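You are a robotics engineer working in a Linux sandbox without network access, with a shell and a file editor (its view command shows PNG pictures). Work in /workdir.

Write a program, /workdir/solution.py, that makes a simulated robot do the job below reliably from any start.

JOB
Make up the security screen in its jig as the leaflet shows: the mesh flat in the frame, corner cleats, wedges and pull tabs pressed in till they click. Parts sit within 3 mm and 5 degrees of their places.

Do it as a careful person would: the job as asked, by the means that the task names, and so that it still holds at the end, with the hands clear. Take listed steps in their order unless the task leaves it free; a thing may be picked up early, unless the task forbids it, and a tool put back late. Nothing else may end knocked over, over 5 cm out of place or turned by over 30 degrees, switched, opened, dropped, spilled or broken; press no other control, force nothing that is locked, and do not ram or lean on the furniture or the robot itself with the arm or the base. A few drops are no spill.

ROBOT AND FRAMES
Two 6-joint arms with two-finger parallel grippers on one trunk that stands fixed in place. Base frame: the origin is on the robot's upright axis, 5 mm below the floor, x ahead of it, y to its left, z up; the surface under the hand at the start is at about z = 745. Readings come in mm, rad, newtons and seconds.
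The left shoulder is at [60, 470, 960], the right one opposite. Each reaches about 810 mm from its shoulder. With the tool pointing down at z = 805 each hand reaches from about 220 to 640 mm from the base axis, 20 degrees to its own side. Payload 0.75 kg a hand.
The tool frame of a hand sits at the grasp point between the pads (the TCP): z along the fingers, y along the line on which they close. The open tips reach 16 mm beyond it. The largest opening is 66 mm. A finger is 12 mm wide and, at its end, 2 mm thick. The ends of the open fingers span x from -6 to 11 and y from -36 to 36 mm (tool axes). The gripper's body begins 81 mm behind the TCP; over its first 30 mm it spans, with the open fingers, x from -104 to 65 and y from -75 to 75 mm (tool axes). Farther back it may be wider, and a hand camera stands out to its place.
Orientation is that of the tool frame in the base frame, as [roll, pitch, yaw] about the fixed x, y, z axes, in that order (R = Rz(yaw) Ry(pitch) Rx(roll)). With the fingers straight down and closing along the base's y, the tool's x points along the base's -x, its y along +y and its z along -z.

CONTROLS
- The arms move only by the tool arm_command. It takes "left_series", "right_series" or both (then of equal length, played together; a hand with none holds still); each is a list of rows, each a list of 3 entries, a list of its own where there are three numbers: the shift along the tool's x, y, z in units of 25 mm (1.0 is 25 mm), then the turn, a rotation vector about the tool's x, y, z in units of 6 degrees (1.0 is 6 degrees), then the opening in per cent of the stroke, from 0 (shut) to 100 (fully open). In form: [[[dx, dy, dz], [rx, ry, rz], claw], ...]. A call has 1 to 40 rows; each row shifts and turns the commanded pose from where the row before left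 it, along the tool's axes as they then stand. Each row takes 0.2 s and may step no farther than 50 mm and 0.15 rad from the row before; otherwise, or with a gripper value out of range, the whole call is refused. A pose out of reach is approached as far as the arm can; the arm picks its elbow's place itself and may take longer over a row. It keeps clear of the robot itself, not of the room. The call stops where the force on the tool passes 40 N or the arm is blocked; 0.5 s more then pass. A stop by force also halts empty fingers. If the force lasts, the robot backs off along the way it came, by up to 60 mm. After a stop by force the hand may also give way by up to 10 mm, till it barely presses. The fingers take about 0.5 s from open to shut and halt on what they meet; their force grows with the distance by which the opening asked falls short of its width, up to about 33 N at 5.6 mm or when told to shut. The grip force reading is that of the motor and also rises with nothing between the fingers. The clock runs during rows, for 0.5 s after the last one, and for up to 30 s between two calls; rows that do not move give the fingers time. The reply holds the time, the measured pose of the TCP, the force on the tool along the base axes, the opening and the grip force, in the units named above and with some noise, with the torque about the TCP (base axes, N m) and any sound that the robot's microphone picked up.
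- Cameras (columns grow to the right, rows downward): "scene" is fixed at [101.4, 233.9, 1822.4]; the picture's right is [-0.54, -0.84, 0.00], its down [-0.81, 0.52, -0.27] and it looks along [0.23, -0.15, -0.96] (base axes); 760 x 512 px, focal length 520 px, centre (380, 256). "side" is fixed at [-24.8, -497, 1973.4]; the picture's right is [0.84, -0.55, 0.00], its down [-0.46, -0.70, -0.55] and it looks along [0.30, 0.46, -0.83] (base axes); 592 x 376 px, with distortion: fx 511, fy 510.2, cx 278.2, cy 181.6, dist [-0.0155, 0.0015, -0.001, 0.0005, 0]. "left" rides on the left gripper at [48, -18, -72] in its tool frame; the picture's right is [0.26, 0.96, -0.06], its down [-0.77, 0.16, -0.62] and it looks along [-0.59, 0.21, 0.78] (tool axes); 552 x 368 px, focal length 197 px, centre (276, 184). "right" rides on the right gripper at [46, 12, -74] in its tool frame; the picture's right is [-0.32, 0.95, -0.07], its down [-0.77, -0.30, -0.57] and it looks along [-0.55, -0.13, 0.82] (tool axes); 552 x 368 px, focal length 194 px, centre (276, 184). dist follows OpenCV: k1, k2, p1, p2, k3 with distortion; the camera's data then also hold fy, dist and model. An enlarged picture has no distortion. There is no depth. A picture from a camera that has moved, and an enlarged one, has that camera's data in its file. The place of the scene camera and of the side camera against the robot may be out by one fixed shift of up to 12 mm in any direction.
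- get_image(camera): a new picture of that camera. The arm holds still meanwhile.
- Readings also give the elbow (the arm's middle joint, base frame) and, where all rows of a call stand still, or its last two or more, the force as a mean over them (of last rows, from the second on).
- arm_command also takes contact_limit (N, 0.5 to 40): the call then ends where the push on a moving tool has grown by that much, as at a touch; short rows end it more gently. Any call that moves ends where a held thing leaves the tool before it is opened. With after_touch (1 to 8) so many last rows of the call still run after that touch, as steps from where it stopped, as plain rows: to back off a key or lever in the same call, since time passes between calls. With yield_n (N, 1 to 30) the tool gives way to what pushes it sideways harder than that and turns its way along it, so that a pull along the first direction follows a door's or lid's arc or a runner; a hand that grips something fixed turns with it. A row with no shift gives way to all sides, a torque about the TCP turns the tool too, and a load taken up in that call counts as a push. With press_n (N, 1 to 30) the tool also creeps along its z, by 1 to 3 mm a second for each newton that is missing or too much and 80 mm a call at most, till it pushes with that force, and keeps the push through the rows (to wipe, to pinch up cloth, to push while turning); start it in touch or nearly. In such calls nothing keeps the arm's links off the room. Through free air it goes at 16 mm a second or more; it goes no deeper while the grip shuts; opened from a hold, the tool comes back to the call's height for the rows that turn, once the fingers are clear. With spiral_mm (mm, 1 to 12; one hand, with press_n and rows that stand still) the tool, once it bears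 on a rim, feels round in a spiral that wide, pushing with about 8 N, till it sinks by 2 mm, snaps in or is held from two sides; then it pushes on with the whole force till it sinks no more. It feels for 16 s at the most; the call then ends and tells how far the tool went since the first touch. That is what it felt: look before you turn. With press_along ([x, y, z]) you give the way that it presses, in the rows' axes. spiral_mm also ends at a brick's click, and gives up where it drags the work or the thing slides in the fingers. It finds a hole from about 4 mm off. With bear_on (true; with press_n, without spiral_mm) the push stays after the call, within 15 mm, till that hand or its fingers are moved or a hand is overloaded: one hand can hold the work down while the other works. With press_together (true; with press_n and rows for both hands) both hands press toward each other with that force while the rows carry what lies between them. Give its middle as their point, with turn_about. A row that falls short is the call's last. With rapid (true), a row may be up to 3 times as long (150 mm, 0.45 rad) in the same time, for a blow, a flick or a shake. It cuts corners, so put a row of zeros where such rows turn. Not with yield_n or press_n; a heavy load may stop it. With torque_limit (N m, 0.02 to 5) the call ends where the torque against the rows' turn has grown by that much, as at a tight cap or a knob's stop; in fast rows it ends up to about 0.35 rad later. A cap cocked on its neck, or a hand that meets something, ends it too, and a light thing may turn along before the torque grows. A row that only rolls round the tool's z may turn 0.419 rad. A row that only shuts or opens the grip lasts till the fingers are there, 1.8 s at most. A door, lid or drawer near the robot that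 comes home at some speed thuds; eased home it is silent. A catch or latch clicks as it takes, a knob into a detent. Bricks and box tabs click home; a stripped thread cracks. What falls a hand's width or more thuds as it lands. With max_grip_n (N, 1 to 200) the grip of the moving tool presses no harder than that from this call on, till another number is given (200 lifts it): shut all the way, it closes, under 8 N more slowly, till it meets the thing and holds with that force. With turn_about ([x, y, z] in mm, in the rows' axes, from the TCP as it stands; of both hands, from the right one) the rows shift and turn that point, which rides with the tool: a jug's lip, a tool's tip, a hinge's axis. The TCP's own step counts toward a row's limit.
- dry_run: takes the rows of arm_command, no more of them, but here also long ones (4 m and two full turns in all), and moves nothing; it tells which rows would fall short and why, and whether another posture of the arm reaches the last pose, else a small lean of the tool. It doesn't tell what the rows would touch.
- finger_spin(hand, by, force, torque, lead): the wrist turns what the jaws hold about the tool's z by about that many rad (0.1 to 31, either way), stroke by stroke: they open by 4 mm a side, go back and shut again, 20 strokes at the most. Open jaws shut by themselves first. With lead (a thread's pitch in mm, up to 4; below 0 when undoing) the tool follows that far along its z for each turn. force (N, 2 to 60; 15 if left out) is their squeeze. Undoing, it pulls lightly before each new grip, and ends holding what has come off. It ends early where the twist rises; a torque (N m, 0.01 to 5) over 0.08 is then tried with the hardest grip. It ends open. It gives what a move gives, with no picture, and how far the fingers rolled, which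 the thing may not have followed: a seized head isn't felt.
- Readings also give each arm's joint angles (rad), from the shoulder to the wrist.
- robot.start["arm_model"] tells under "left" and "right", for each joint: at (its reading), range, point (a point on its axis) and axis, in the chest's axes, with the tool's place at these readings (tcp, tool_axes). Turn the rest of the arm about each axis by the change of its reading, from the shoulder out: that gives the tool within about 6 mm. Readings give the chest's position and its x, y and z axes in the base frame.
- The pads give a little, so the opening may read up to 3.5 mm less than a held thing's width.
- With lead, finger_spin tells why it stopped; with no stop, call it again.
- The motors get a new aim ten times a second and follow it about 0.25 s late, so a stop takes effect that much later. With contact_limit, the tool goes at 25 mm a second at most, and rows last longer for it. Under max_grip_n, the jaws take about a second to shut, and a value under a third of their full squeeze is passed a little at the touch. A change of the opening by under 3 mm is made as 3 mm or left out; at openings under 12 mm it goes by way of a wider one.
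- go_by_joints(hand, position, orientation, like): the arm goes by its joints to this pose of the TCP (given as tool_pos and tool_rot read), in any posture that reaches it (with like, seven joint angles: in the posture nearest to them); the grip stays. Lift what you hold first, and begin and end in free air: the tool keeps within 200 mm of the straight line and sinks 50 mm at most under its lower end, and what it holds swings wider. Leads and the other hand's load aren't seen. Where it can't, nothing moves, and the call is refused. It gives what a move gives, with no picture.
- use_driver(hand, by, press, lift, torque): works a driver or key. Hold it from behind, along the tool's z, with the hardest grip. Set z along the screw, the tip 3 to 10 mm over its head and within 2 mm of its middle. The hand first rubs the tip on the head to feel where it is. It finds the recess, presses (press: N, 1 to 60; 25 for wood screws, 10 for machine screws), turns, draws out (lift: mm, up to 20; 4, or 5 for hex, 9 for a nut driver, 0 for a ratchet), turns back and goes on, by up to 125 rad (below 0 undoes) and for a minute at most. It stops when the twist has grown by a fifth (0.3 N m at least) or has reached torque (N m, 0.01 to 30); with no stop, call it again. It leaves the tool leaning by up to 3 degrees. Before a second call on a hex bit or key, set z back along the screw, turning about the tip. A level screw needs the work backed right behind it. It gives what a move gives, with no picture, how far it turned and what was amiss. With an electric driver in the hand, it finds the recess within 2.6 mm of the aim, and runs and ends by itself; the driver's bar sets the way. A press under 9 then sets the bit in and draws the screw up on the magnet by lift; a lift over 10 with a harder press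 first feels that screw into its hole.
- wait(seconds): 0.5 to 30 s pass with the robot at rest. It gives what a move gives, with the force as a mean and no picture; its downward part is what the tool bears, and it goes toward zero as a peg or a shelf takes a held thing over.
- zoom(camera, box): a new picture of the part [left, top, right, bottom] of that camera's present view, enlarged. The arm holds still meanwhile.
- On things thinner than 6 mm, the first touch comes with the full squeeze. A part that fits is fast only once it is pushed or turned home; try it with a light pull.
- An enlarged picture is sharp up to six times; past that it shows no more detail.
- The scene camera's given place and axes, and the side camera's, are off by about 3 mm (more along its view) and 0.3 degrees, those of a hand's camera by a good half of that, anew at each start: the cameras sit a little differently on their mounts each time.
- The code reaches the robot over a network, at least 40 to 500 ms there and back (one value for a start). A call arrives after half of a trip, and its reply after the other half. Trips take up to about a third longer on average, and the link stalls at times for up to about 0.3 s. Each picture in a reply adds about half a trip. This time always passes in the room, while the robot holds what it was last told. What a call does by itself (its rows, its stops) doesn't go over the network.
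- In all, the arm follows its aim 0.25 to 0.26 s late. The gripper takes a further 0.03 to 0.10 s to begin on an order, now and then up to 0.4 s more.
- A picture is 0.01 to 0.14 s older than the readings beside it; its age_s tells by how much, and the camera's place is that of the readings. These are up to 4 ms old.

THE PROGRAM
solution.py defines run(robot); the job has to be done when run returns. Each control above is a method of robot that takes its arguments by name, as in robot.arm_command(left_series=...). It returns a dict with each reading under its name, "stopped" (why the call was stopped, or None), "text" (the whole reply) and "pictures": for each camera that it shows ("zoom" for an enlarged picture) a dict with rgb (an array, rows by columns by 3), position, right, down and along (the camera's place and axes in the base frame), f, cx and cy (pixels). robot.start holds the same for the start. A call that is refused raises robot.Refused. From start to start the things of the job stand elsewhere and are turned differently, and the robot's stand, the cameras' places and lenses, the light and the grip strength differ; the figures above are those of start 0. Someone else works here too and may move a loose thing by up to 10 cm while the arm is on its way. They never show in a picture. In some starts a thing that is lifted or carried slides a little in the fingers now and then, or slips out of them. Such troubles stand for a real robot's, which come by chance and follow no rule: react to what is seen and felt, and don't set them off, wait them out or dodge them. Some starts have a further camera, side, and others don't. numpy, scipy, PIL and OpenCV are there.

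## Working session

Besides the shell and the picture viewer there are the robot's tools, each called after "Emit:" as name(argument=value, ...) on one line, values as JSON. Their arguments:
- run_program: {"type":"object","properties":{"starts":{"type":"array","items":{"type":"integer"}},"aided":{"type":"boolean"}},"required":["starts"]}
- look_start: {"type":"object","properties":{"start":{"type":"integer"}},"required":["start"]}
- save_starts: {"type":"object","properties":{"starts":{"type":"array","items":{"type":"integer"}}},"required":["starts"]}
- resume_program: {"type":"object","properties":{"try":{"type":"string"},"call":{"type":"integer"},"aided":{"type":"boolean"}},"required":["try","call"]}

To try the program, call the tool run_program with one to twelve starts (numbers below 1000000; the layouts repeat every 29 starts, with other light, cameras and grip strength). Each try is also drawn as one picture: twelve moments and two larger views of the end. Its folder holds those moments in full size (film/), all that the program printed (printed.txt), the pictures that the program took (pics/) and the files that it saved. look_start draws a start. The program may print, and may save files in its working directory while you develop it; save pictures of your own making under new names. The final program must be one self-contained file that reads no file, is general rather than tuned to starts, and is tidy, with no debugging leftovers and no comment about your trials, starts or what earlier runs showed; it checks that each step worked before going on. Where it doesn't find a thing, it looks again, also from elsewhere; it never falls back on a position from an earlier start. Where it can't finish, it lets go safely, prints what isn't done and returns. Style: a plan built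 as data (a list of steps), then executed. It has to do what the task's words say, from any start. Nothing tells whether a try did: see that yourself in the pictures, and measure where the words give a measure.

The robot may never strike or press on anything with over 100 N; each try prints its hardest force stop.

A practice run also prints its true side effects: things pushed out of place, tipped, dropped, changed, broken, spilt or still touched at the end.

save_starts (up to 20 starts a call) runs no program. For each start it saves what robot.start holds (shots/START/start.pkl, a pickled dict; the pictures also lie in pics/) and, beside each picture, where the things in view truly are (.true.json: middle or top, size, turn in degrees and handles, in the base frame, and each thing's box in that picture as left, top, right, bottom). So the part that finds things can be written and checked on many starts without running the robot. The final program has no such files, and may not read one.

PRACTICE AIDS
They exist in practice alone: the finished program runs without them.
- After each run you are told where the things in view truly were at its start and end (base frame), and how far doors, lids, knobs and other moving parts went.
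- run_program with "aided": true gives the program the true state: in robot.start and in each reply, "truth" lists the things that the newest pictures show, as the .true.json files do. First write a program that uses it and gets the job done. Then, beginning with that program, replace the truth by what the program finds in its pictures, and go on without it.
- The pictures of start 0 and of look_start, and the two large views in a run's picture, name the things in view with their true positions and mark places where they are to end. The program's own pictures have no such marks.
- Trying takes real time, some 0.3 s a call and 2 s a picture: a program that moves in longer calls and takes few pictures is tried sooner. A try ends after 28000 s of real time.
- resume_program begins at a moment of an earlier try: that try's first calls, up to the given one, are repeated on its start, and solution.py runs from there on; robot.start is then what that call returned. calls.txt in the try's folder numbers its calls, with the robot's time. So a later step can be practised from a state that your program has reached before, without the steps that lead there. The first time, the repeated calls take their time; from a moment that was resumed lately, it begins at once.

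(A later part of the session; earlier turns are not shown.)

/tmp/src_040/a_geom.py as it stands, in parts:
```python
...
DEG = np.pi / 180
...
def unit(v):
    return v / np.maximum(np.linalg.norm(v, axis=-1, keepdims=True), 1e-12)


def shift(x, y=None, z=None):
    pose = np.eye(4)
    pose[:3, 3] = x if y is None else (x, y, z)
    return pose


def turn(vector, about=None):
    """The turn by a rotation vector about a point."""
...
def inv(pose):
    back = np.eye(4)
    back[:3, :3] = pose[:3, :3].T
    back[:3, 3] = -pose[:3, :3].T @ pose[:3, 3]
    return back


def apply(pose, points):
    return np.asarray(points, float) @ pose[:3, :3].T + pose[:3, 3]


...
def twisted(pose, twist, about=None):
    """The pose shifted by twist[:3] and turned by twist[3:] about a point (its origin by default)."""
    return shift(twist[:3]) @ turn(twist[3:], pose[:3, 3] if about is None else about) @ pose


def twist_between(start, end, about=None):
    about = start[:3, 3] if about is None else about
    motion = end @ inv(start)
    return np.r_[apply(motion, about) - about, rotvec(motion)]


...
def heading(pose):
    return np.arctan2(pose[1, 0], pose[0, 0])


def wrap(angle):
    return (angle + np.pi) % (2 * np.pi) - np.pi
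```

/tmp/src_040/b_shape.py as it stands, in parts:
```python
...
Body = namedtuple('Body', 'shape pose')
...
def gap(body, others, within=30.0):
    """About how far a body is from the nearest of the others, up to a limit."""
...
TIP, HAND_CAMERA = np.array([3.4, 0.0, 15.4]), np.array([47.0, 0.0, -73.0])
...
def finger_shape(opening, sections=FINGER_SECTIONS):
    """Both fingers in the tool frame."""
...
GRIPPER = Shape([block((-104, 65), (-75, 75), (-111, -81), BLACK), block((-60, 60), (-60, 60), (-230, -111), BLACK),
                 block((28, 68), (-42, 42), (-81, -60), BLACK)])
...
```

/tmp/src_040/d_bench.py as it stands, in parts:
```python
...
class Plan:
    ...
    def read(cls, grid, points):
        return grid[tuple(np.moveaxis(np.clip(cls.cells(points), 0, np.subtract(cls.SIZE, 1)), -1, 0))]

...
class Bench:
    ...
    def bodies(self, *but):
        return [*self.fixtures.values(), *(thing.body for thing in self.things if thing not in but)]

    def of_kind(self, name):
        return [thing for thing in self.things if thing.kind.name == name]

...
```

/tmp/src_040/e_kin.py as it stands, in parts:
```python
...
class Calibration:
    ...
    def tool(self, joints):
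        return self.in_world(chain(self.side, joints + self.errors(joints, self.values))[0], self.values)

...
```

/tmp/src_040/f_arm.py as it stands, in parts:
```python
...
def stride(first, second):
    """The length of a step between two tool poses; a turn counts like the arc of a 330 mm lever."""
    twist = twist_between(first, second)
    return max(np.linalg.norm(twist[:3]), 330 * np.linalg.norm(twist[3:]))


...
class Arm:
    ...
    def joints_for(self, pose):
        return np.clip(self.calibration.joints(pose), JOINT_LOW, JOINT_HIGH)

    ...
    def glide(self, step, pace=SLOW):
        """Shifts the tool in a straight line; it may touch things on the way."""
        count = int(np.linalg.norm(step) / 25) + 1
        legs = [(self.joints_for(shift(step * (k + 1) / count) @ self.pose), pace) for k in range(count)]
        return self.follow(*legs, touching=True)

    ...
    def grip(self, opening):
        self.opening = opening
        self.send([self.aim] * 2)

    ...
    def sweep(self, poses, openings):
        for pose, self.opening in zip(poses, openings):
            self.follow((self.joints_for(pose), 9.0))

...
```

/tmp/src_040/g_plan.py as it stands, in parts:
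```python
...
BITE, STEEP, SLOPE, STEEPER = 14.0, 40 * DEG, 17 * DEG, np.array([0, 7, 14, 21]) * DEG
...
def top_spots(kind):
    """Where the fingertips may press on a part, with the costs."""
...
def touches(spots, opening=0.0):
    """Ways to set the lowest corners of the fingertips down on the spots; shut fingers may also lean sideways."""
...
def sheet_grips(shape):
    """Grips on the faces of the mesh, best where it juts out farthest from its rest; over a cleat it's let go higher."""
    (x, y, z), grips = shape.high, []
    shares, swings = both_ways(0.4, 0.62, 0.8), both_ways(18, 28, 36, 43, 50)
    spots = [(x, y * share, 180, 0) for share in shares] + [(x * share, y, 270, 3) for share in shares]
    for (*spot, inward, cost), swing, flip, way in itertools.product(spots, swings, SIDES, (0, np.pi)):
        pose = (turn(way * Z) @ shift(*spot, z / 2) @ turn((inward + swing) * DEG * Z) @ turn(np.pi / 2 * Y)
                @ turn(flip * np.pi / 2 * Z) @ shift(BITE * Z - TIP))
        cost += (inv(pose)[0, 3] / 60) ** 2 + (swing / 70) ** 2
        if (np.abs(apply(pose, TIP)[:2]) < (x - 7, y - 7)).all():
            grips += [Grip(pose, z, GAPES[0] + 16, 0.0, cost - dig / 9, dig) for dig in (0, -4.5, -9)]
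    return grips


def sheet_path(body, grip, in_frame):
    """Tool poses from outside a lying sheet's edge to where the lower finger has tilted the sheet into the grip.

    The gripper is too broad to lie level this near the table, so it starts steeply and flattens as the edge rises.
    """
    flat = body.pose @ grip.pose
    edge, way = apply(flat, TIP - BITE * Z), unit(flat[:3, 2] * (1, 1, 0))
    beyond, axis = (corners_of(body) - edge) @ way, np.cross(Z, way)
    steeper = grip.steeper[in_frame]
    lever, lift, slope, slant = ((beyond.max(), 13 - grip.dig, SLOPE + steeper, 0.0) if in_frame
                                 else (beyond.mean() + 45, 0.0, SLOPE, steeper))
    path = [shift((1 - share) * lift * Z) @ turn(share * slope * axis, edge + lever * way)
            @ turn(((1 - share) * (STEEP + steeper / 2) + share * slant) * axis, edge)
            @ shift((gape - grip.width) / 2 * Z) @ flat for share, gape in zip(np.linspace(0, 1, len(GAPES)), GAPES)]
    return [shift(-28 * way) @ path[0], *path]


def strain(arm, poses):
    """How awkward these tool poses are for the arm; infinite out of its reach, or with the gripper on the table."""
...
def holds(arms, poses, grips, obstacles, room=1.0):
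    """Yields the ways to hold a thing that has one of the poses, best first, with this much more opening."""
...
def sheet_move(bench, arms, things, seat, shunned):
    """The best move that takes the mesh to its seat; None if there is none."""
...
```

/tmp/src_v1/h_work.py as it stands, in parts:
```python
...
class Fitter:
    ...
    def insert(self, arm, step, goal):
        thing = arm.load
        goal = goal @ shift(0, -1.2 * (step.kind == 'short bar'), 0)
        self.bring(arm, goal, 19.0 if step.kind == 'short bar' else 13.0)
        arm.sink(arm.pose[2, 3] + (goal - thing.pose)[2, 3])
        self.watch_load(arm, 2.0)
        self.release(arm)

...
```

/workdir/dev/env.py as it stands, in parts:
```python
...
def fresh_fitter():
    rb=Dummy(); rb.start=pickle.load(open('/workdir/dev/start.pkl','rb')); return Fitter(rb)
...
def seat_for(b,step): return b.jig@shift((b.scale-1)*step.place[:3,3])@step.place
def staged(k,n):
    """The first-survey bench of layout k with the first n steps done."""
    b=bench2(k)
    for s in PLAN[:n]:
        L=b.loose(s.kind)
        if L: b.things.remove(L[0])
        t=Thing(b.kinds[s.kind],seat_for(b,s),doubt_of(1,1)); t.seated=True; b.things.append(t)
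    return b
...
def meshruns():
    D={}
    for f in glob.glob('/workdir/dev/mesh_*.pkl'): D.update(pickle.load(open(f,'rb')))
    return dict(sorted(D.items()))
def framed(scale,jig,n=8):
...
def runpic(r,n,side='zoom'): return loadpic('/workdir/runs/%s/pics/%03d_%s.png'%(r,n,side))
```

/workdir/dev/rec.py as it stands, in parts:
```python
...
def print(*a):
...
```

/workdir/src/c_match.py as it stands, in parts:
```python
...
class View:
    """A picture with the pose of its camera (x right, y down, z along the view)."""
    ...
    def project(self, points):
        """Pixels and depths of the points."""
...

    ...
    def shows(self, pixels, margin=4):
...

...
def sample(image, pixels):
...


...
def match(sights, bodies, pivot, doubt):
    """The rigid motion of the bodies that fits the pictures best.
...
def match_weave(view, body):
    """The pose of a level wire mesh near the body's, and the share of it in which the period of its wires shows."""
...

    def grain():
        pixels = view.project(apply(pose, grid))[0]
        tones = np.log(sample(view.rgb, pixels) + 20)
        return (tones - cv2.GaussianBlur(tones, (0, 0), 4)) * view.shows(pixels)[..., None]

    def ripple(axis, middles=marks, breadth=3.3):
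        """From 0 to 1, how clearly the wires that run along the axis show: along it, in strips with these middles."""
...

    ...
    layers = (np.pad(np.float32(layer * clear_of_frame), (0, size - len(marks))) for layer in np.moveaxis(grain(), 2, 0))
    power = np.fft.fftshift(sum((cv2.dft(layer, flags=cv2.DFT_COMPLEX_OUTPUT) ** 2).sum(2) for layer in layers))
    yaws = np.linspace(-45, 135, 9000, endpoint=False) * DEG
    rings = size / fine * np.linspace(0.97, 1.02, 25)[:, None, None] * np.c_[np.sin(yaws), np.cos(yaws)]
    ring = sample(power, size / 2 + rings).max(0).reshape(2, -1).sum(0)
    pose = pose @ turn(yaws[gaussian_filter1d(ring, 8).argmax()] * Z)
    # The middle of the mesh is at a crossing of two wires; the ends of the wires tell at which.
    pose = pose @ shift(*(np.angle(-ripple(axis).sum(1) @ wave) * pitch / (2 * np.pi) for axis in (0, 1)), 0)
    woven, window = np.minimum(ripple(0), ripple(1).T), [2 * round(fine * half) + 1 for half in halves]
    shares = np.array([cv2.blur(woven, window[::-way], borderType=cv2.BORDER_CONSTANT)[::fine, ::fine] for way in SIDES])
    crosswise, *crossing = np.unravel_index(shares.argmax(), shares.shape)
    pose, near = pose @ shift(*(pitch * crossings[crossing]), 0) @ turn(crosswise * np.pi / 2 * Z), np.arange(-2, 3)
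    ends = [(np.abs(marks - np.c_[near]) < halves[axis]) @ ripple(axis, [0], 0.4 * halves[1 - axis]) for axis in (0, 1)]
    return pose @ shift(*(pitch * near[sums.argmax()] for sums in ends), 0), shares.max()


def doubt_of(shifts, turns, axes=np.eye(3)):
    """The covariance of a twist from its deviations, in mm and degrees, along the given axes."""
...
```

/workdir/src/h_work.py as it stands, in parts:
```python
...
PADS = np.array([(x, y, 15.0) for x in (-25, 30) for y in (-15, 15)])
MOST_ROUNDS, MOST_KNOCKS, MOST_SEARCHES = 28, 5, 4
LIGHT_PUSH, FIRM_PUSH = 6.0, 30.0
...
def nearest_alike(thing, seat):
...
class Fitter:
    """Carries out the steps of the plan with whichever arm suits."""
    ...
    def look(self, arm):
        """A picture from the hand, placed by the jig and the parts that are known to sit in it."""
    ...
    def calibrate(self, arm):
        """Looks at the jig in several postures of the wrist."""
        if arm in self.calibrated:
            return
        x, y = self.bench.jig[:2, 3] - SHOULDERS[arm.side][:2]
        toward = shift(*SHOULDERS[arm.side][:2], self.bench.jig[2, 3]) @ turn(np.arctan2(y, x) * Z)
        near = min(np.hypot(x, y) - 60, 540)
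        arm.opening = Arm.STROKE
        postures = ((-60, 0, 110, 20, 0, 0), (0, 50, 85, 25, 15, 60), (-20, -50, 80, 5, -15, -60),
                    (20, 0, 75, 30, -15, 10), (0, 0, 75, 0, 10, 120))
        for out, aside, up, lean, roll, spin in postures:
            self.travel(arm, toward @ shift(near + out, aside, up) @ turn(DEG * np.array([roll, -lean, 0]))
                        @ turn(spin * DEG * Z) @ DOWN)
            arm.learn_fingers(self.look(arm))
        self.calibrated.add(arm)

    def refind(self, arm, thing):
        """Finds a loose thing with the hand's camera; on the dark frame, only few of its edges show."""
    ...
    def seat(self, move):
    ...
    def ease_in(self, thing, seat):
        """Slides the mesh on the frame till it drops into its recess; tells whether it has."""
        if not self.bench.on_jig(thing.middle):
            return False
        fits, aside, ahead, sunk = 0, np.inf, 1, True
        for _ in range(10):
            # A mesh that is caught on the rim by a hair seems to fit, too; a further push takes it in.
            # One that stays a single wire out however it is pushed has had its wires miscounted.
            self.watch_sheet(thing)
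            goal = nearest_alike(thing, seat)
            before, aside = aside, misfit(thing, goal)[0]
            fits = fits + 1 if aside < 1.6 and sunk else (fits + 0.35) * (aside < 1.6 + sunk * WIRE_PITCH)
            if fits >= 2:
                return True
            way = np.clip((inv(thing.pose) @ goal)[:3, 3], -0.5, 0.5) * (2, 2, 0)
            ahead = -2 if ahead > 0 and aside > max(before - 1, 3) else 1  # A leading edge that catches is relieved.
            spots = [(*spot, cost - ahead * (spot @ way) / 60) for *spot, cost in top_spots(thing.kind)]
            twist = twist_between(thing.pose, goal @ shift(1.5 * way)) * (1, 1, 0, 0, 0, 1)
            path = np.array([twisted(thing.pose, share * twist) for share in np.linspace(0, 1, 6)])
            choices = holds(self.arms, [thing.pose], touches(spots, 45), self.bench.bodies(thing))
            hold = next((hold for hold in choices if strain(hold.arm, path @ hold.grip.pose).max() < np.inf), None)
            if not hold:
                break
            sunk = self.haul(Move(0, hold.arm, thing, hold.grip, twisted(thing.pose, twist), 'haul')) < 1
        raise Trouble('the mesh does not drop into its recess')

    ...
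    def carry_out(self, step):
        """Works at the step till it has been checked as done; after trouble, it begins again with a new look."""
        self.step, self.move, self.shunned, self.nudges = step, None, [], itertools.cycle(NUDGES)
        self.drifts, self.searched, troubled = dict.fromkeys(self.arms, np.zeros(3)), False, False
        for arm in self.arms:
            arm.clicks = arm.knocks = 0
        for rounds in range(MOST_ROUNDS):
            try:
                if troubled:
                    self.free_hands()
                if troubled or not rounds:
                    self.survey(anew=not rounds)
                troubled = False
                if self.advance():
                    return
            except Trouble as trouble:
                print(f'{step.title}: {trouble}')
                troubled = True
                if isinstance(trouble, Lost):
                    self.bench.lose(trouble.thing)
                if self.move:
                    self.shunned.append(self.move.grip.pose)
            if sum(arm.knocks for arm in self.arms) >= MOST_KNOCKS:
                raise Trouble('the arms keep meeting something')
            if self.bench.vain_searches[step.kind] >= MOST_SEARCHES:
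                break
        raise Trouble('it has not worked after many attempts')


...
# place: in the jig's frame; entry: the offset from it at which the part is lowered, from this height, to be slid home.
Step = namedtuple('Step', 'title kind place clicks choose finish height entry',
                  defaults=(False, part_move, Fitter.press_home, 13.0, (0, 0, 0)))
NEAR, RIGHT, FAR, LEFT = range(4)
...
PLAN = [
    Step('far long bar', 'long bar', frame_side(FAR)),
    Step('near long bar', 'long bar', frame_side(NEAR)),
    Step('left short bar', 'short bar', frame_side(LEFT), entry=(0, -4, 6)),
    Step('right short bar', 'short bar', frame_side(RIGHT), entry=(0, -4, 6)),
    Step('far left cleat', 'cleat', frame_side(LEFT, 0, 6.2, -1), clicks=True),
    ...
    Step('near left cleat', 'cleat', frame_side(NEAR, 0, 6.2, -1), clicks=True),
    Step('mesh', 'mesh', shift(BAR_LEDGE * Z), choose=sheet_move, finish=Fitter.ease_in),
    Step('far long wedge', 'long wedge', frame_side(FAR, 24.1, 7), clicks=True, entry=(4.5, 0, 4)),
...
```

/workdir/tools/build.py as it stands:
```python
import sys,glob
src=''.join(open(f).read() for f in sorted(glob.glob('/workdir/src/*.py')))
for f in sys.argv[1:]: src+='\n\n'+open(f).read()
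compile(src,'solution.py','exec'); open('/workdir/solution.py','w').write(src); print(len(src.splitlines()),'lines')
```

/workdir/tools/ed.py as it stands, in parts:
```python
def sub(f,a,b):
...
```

View /tmp/a.png

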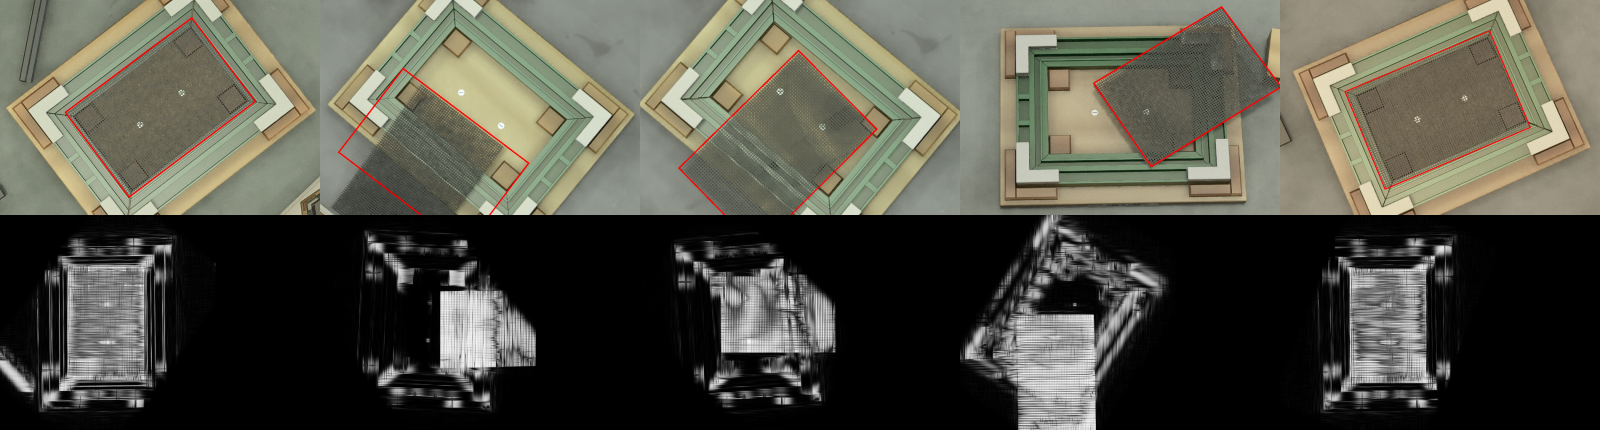

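```bash
cd /workdir && cat > /tmp/e.py <<'EOF'
import sys; sys.path.insert(0,'tools')
from ed import sub
sub('c_match.py','''        pixels = view.project(apply(pose, grid))[0]
        tones = np.log(sample(view.rgb, pixels) + 20)
        return (tones - cv2.GaussianBlur(tones, (0, 0), 4)) * view.shows(pixels)[..., None]
''','''        tones = np.log(sample(view.rgb, pixels()) + 20)
        return (tones - cv2.GaussianBlur(tones, (0, 0), 4)) * view.shows(pixels())[..., None]
''')
sub('c_match.py','''    def grain():
''','''    def pixels():
        return view.project(apply(pose, grid))[0]

    def grain():
''')
sub('c_match.py','''    woven, window = np.minimum(ripple(0), ripple(1).T), [2 * round(fine * half) + 1 for half in halves]
''','''    unseen, window = 0.2, [2 * round(fine * half) + 1 for half in halves]
    woven = (np.minimum(ripple(0), ripple(1).T) - unseen) * view.shows(pixels())
''')
sub('c_match.py','''for sums in ends), 0), shares.max()
''','''for sums in ends), 0), unseen + shares.max()
''')
sub('g_plan.py','13 - grip.dig, SLOPE','16 - grip.dig, SLOPE')
sub('g_plan.py','cost - dig / 9, dig) for dig in (0, -4.5, -9)]','cost - dig / 6, dig) for dig in (0, -3, -6)]')
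sub('h_work.py','''        self.look(arm)
        arm.glide((outside - tilting[0])[:3, 3])
''','''        self.look(arm)
        # Drawn out level, the lower finger could catch in a groove and tip the bar over.
        arm.glide((outside - tilting[0])[:3, 3] + np.clip(18 + 2 * (tilting[0] - arm.pose)[2, 3], 14, 26) * Z)
''')
sub('h_work.py','''            choices = holds(self.arms, [thing.pose], touches(spots, 45), self.bench.bodies(thing))
''','''            span = 45 if abs(twist[5]) < 3 * DEG else 64
            choices = holds(self.arms, [thing.pose], touches(spots, span), self.bench.bodies(thing))
''')
EOF
python3 /tmp/e.py; cat dev/rehearse.py | head -50; cat > /tmp/t2.py <<'EOF'
exec(open('/workdir/dev/env.py').read())
f=fresh_fitter(); new=open('/workdir/src/g_plan.py').read(); old=open('/tmp/src_040/g_plan.py').read()
for k in range(27):
    o=[]
    for src in (old,new):
        exec(src); b=staged(k,8); m=sheet_move(b,f.arms,b.of_kind('mesh'),seat_for(b,PLAN[8]),[])
        if not m: o.append('none'); continue
        G=inv(b.jig)@m.goal@m.grip.pose; o.append('%s %.1f at %s way %.0f dig %.1f steeper %s'%(m.arm.side[0],m.cost,apply(G,TIP-BITE*Z)[:2].round(),np.arctan2(G[1,2],G[0,2])/DEG,m.grip.dig,(np.array(m.grip.steeper)/DEG).round()))
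    if o[0]!=o[1]: print(k,' | '.join(o),flush=True)
EOF
cat > /tmp/t3.py <<'EOF'
exec(open('/workdir/dev/env.py').read())
out=[]
for r,(s,j,Zs,H) in meshruns().items():
    b=framed(s,j); sh=b.kinds['mesh'].shape; R=[]
    for n in Zs[:5] if r[-3:] in('358','407','424') else Zs[:1]:
        v=View(runpic(r,n)); p,share=match_weave(v,Body(sh,j@shift(12.7*s*Z))); q=inv(j)@p
        m=match([(v,[Body(sh,p),b.fixtures['jig']])],[t.body for t in b.things],j[:3,3],doubt_of((1.5,1.5,.01),(.01,.01,.5)))
        R.append('%.2f/%.2f %.0f %.0f %.0f'%(share,m.share,q[0,3],q[1,3],wrap(2*heading(q))/2/DEG))
    out.append(r[-3:]+': '+', '.join(R))
print(' | '.join(out))
EOF
(timeout 400 python3 /tmp/t2.py > /tmp/o2 & timeout 400 python3 /tmp/t3.py >/tmp/o3; wait); cat /tmp/o2 /tmp/o3
```

```text
exec(open('/workdir/dev/env.py').read())
def jolt(b,rng):
    for _ in range(60):
        t=rng.choice([t for t in b.things if t.kind.name not in UNDRAWN and not b.in_board(t.kind,t.pose)]); g=shift(rng.uniform(55,100)*turn(rng.uniform(0,7)*Z)[:3,0])@t.pose
        if gap(Body(t.kind.shape,g),b.bodies(t))>5 and b.from_edge(corners_of(Body(t.kind.shape,g))).min()>5: t.pose=g; return '%s->%s'%(t.kind.name,t.middle[:2].round())
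def way(b,arm,a,c,th,grip):
    arm.joints=arm.joints_for(shift(35*Z)@a); arm.load=th; arm.load_in_tool=inv(grip.pose); arm.width=arm.opening=grip.width
    legs=route(arm,shift(25*Z)@c,b.bodies(th)); J=np.vstack([np.linspace(a[0],c[0],12) for a,c in zip(legs,legs[1:])]); P=[arm.calibration.tool(j) for j in J]; arm.load=None
    return min(min(corners_of(Body(th.kind.shape,T@arm.load_in_tool))[:,2].min()-TABLE_HEIGHT,gap(Body(GRIPPER,T),b.bodies(th)),gap(Body(th.kind.shape,T@arm.load_in_tool),b.bodies(th))) for T in P)
def rehearse(k,seed):
    rng=np.random.default_rng(seed*100+k); b=bench2(k); f=fresh_fitter(); out=[]
    b.things=[t for t in b.things if t.merit>.9]
    for a in f.arms: a.calibration.values=rng.normal(size=23)*Calibration.DOUBTS*.7*(seed>0)
    if seed>0: out.append(jolt(b,rng))
    for i,st in enumerate(PLAN):
        seat=seat_for(b,st); txt=''
        for r in range(9):
            things=b.loose(st.kind)
            m=things and st.choose(b,f.arms,things,seat,[])
            if not m: 
                txt+='-' if not things else ' NONE%s '%[t.middle[:2].round() for t in things]
                break
            th=m.thing; txt+=m.manner[:2]+('%.0f'%m.cost if m.cost>7 else '')
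            if m.manner in('seat','relay','tumble'):
                g=way(b,m.arm,th.pose@m.grip.pose,m.goal@m.grip.pose,th,m.grip)
                m.arm.load_in_tool=inv(m.grip.pose)
                try: A=attitude(m); tl=np.arccos(min(1,A[2,:3]@m.goal[2,:3]))/DEG; txt+='/%.0f'%tl if tl>8 else ''
                except Trouble: txt+='ATT'
            elif m.manner=='spread': g=way(b,m.arm,sheet_path(th.body,m.grip,False)[-1],sheet_path(Body(th.kind.shape,m.goal),m.grip,True)[-1],th,m.grip); txt+='%.0f'%m.cost
            else: g=99
            if g<6: txt+='(GAP%.0f)'%g
            if m.manner in('seat','spread'): break
            th.handled|=m.manner!='haul'
            if m.manner=='haul': th.pose=m.goal
            else:
                face=min(th.kind.faces,key=lambda face:np.linalg.norm((face-m.goal)[2,:3])); th.pose=m.goal
                th.pose=lying(th.kind.shape,face,*th.middle[:2],heading(th.pose),corners_of(th.body)[:,2].min())
        else: txt+=' LOOP '
        if not m or m.manner not in('seat','spread'):
            th=things[0] if things else Thing(b.kinds[st.kind],seat,doubt_of(1,1))
            if not things: b.things.append(th)
        th.pose,th.seated=seat,True
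        if txt!='se': out.append('%d:%s'%(i,txt))
    print(k,seed,*out,flush=True)
seed=int(sys.argv[1])
for k in map(int,sys.argv[2:]): rehearse(k,seed)
2 r 4.1 at [ 91. -49.] way 152 dig -9.0 steeper [14.  7.] | r 3.9 at [ 91. -49.] way 152 dig -3.0 steeper [14.  0.]
6 r 2.0 at [ 97. -40.] way 152 dig -4.5 steeper [0. 0.] | r 1.6 at [ 97. -26.] way 152 dig 0.0 steeper [0. 7.]
10 r 4.1 at [ 88. -47.] way 152 dig -9.0 steeper [14.  0.] | r 3.6 at [ 88. -47.] way 152 dig -3.0 steeper [14.  0.]
12 r 1.3 at [ 93. -25.] way 162 dig 0.0 steeper [7. 0.] | r 1.2 at [ 93. -25.] way 152 dig 0.0 steeper [0. 0.]
13 r 1.8 at [ 93. -25.] way 162 dig 0.0 steeper [14.  0.] | r 1.7 at [ 93. -25.] way 152 dig 0.0 steeper [0. 0.]
17 r 3.2 at [ 95. -25.] way 162 dig 0.0 steeper [21.  0.] | r 3.0 at [ 95. -25.] way 152 dig 0.0 steeper [7. 7.]
20 r 4.7 at [91. -0.] way 180 dig 0.0 steeper [7. 0.] | r 4.7 at [ 91. -24.] way 152 dig 0.0 steeper [21.  0.]
23 r 6.4 at [ 83. -44.] way 137 dig -9.0 steeper [14.  7.] | r 5.9 at [ 83. -44.] way 137 dig -3.0 steeper [14.  7.]
320: 0.72/0.72 -10 -1 0 | 321: 0.68/0.64 -0 0 -0 | 322: 0.71/0.73 -10 4 -0 | 324: 0.55/0.47 4 -0 -1 | 325: 0.69/0.68 -15 -6 2 | 327: 0.75/0.68 -1 -1 -0 | 328: 0.76/0.57 -0 -0 -1 | 331: 0.68/0.64 -9 -0 -0 | 332: 0.82/0.68 -8 0 -1 | 333: 0.75/0.77 4 0 -0 | 339: 0.77/0.61 -9 1 -1 | 340: 0.67/0.51 2 -3 -1 | 348: 0.71/0.70 8 1 1 | 352: 0.79/0.66 1 -4 -2 | 355: 0.76/0.68 1 0 -1 | 358: 0.56/0.55 6 102 -87, 0.47/0.51 -13 49 90, 0.53/0.52 -9 48 85, 0.47/0.51 -9 48 85, 0.44/0.49 -5 45 81 | 359: 0.74/0.60 -1 -3 -0 | 363: 0.68/0.68 1 -4 -1 | 364: 0.71/0.58 -8 -0 -1 | 365: 0.74/0.70 -0 -3 -0 | 366: 0.67/0.66 -9 1 0 | 367: 0.70/0.58 1 0 -1 | 370: 0.78/0.61 2 0 -1 | 371: 0.63/0.63 5 16 -5 | 372: 0.71/0.65 -8 -3 -1 | 373: 0.70/0.68 -8 1 -1 | 374: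 0.74/0.64 -9 -0 0 | 375: 0.68/0.61 0 1 -1 | 376: 0.76/0.59 2 1 1 | 377: 0.67/0.61 -10 -0 -1 | 384: 0.74/0.66 -10 -2 -1 | 387:  | 394: 0.69/0.73 8 -6 -5 | 395: 0.59/0.54 -10 -0 2 | 396: 0.69/0.67 -8 2 -1 | 397: 0.73/0.71 -9 0 -0 | 387: 0.70/0.63 12 -6 -14 | 407: 0.68/0.67 73 25 31, 0.67/0.68 -7 -9 31, 0.69/0.65 2 -5 30, 0.71/0.62 5 15 28, 0.64/0.62 2 -10 16 | 409: 0.75/0.72 -0 0 -0 | 412: 0.72/0.64 -9 -1 -1 | 414: 0.54/0.44 -1 -2 -1 | 416: 0.68/0.56 17 -30 -18 | 419: 0.77/0.69 -10 0 -1 | 421: 0.59/0.56 -1 -3 -0 | 424: 0.64/0.39 10 16 12, 0.63/0.40 9 13 11, 0.61/0.40 8 11 11, 0.64/0.41 -3 4 10, 0.57/0.40 -5 7 11 | 427: 0.74/0.67 5 -4 -1 | 430: 0.72/0.72 -0 0 -1 | 433: 0.75/0.61 14 -7 -8
```

```bash
cd /workdir && cat > /tmp/e.py <<'EOF'
import sys; sys.path.insert(0,'tools')
from ed import sub
sub('g_plan.py','(swing / 70) ** 2','(swing / 40) ** 2')
sub('h_work.py','''        # Drawn out level, the lower finger could catch in a groove and tip the bar over.
        arm.glide((outside - tilting[0])[:3, 3] + np.clip(18 + 2 * (tilting[0] - arm.pose)[2, 3], 14, 26) * Z)
        arm.glide(30 * Z, 9.0)
''','''        # Drawn out level, the lower finger could catch in a groove; left flat, it could take the mesh along.
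        away, sag = (outside - tilting[0])[:3, 3], (tilting[0] - arm.pose)[2, 3]
        arm.glide(away + np.clip(16 + 2 * sag, 12, 24) * Z)
        steeper = [shift(8 * k * Z) @ turn(10 * k * DEG * unit(np.cross(away, Z)), arm.tip) @ arm.pose for k in (1, 2, 3)]
        arm.sweep(steeper, (36, 50, 64))
''')
sub('h_work.py','MOST_ROUNDS, MOST_KNOCKS, MOST_SEARCHES = 28, 5, 4','MOST_KNOCKS, MOST_SEARCHES = 5, 4')
sub('h_work.py','for rounds in range(MOST_ROUNDS):','for rounds in range(step.most_rounds):')
sub('h_work.py','''height entry',
                  defaults=(False, part_move, Fitter.press_home, 13.0, (0, 0, 0)))''','''height entry most_rounds',
                  defaults=(False, part_move, Fitter.press_home, 13.0, (0, 0, 0), 28))''')
sub('h_work.py','finish=Fitter.ease_in),','finish=Fitter.ease_in, most_rounds=12),')
EOF
python3 /tmp/e.py; cat > /tmp/t2.py <<'EOF'
exec(open('/workdir/dev/env.py').read())
f=fresh_fitter(); rng=np.random.default_rng(0)
for k in range(int(sys.argv[1]),27,2):
    b=staged(k,8); seat=seat_for(b,PLAN[8]); m=sheet_move(b,f.arms,b.of_kind('mesh'),seat,[]); a=m.arm
    G=inv(b.jig)@m.goal@m.grip.pose; o='%s %.1f y %.0f way %.0f dig %.0f'%(a.side[0],m.cost,apply(G,TIP-BITE*Z)[1],np.arctan2(G[1,2],G[0,2])/DEG,m.grip.dig)
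    outside,*tl=sheet_path(Body(m.thing.kind.shape,m.goal),m.grip,True); away=(outside-tl[0])[:3,3]; P=shift(away+16*Z)@tl[0]
    S=[P]+[shift(8*k*Z)@turn(10*k*DEG*unit(np.cross(away,Z)),apply(P,TIP))@P for k in(1,2,3)]; J=[a.joints_for(p) for p in S]; low=99
    for j0,j1,w in zip(J,J[1:],(36,50,64)):
        for j in np.linspace(j0,j1,5): T=a.calibration.tool(j); low=min(low,apply(inv(b.jig)@T,finger_shape(w).corners)[:,2].min()-14*b.scale,gap(Body(GRIPPER,T),b.bodies(m.thing)))
    t=m.thing; t.pose=seat@shift(*rng.uniform(-30,30,2),2)@turn(rng.uniform(-80,80)*DEG*Z); tw=twist_between(t.pose,nearest_alike(t,seat))*(1,1,0,0,0,1); path=np.array([twisted(t.pose,s*tw) for s in np.linspace(0,1,6)])
    rank=next((i for i,h in enumerate(holds(f.arms,[t.pose],touches(top_spots(t.kind),64),b.bodies(t))) if strain(h.arm,path@h.grip.pose).max()<np.inf),None)
    print(k,o,'| end pitch %.0f miss %.0f clear %.0f joint step %.2f haul %s'%(np.arcsin(-T[2,2])/DEG,stride(T,S[-1]),low,np.abs(np.diff(J,axis=0)).max(),rank),flush=True)
EOF
(python3 /tmp/t2.py 0 > /tmp/o2 & python3 /tmp/t2.py 1 >/tmp/o3; wait); cat /tmp/o2 /tmp/o3 | sort -n; python3 tools/build.py; python3 tools/lint.py
```

```text
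0 r 0.0 y -0 way 180 dig 0 | end pitch 70 miss 0 clear 17 joint step 0.32 haul 0
1 r 1.0 y -0 way 180 dig 0 | end pitch 74 miss 0 clear 17 joint step 0.25 haul 22
2 r 4.2 y -49 way 152 dig -3 | end pitch 70 miss 0 clear 20 joint step 0.88 haul 0
3 r 1.8 y -23 way 180 dig 0 | end pitch 70 miss 0 clear 17 joint step 0.47 haul 0
4 r 0.1 y -0 way 180 dig 0 | end pitch 70 miss 0 clear 17 joint step 0.32 haul 0
5 r 0.0 y -0 way 180 dig 0 | end pitch 70 miss 0 clear 17 joint step 0.30 haul 0
6 r 2.0 y -26 way 152 dig 0 | end pitch 74 miss 0 clear 16 joint step 0.72 haul 2
7 r 0.3 y -26 way 180 dig 0 | end pitch 70 miss 0 clear 17 joint step 0.29 haul 28
8 r 0.3 y -25 way 180 dig 0 | end pitch 70 miss 0 clear 17 joint step 0.25 haul 24
9 r 0.3 y -26 way 180 dig 0 | end pitch 70 miss 0 clear 17 joint step 0.30 haul 0
10 r 3.9 y -47 way 152 dig -3 | end pitch 70 miss 0 clear 20 joint step 0.63 haul 0
11 r 0.0 y -0 way 180 dig 0 | end pitch 70 miss 0 clear 17 joint step 0.29 haul 0
12 r 1.4 y -25 way 162 dig 0 | end pitch 70 miss 0 clear 17 joint step 0.47 haul 18
13 r 2.0 y -25 way 162 dig 0 | end pitch 70 miss 0 clear 17 joint step 0.51 haul 22
14 r 0.3 y -0 way 180 dig 0 | end pitch 70 miss 0 clear 17 joint step 0.41 haul 0
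15 r 0.1 y -0 way 180 dig 0 | end pitch 70 miss 0 clear 17 joint step 0.35 haul 0
16 r 0.6 y -23 way 162 dig 0 | end pitch 70 miss 0 clear 17 joint step 0.53 haul 2
17 r 3.3 y -25 way 152 dig 0 | end pitch 74 miss 0 clear 17 joint step 0.96 haul 28
18 r 0.0 y -0 way 180 dig 0 | end pitch 70 miss 0 clear 17 joint step 0.26 haul 9
19 r 0.3 y -23 way 162 dig 0 | end pitch 70 miss 0 clear 17 joint step 0.42 haul 6
20 r 4.7 y -0 way 180 dig 0 | end pitch 70 miss 0 clear 17 joint step 0.26 haul 0
21 r 0.4 y -25 way 162 dig 0 | end pitch 70 miss 0 clear 17 joint step 0.44 haul 1
22 r 0.6 y -24 way 162 dig 0 | end pitch 70 miss 0 clear 17 joint step 0.47 haul 1
23 r 6.7 y -44 way 137 dig -3 | end pitch 74 miss 0 clear 20 joint step 1.20 haul 0
24 r 0.6 y -23 way 180 dig 0 | end pitch 70 miss 0 clear 17 joint step 0.34 haul 3
25 r 0.7 y -23 way 162 dig 0 | end pitch 70 miss 0 clear 17 joint step 0.59 haul 8
26 r 0.0 y -0 way 180 dig 0 | end pitch 70 miss 0 clear 17 joint step 0.33 haul 0
2437 lines
```

```bash
cd /workdir && cp solution.py dev/solution_044.py && rm -rf /tmp/src_044 && cp -r src /tmp/src_044 && python3 -c "import solution" && df -h . | tail -1
```

```text
/dev/vda        252G  7.4G   74G  10% /
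```

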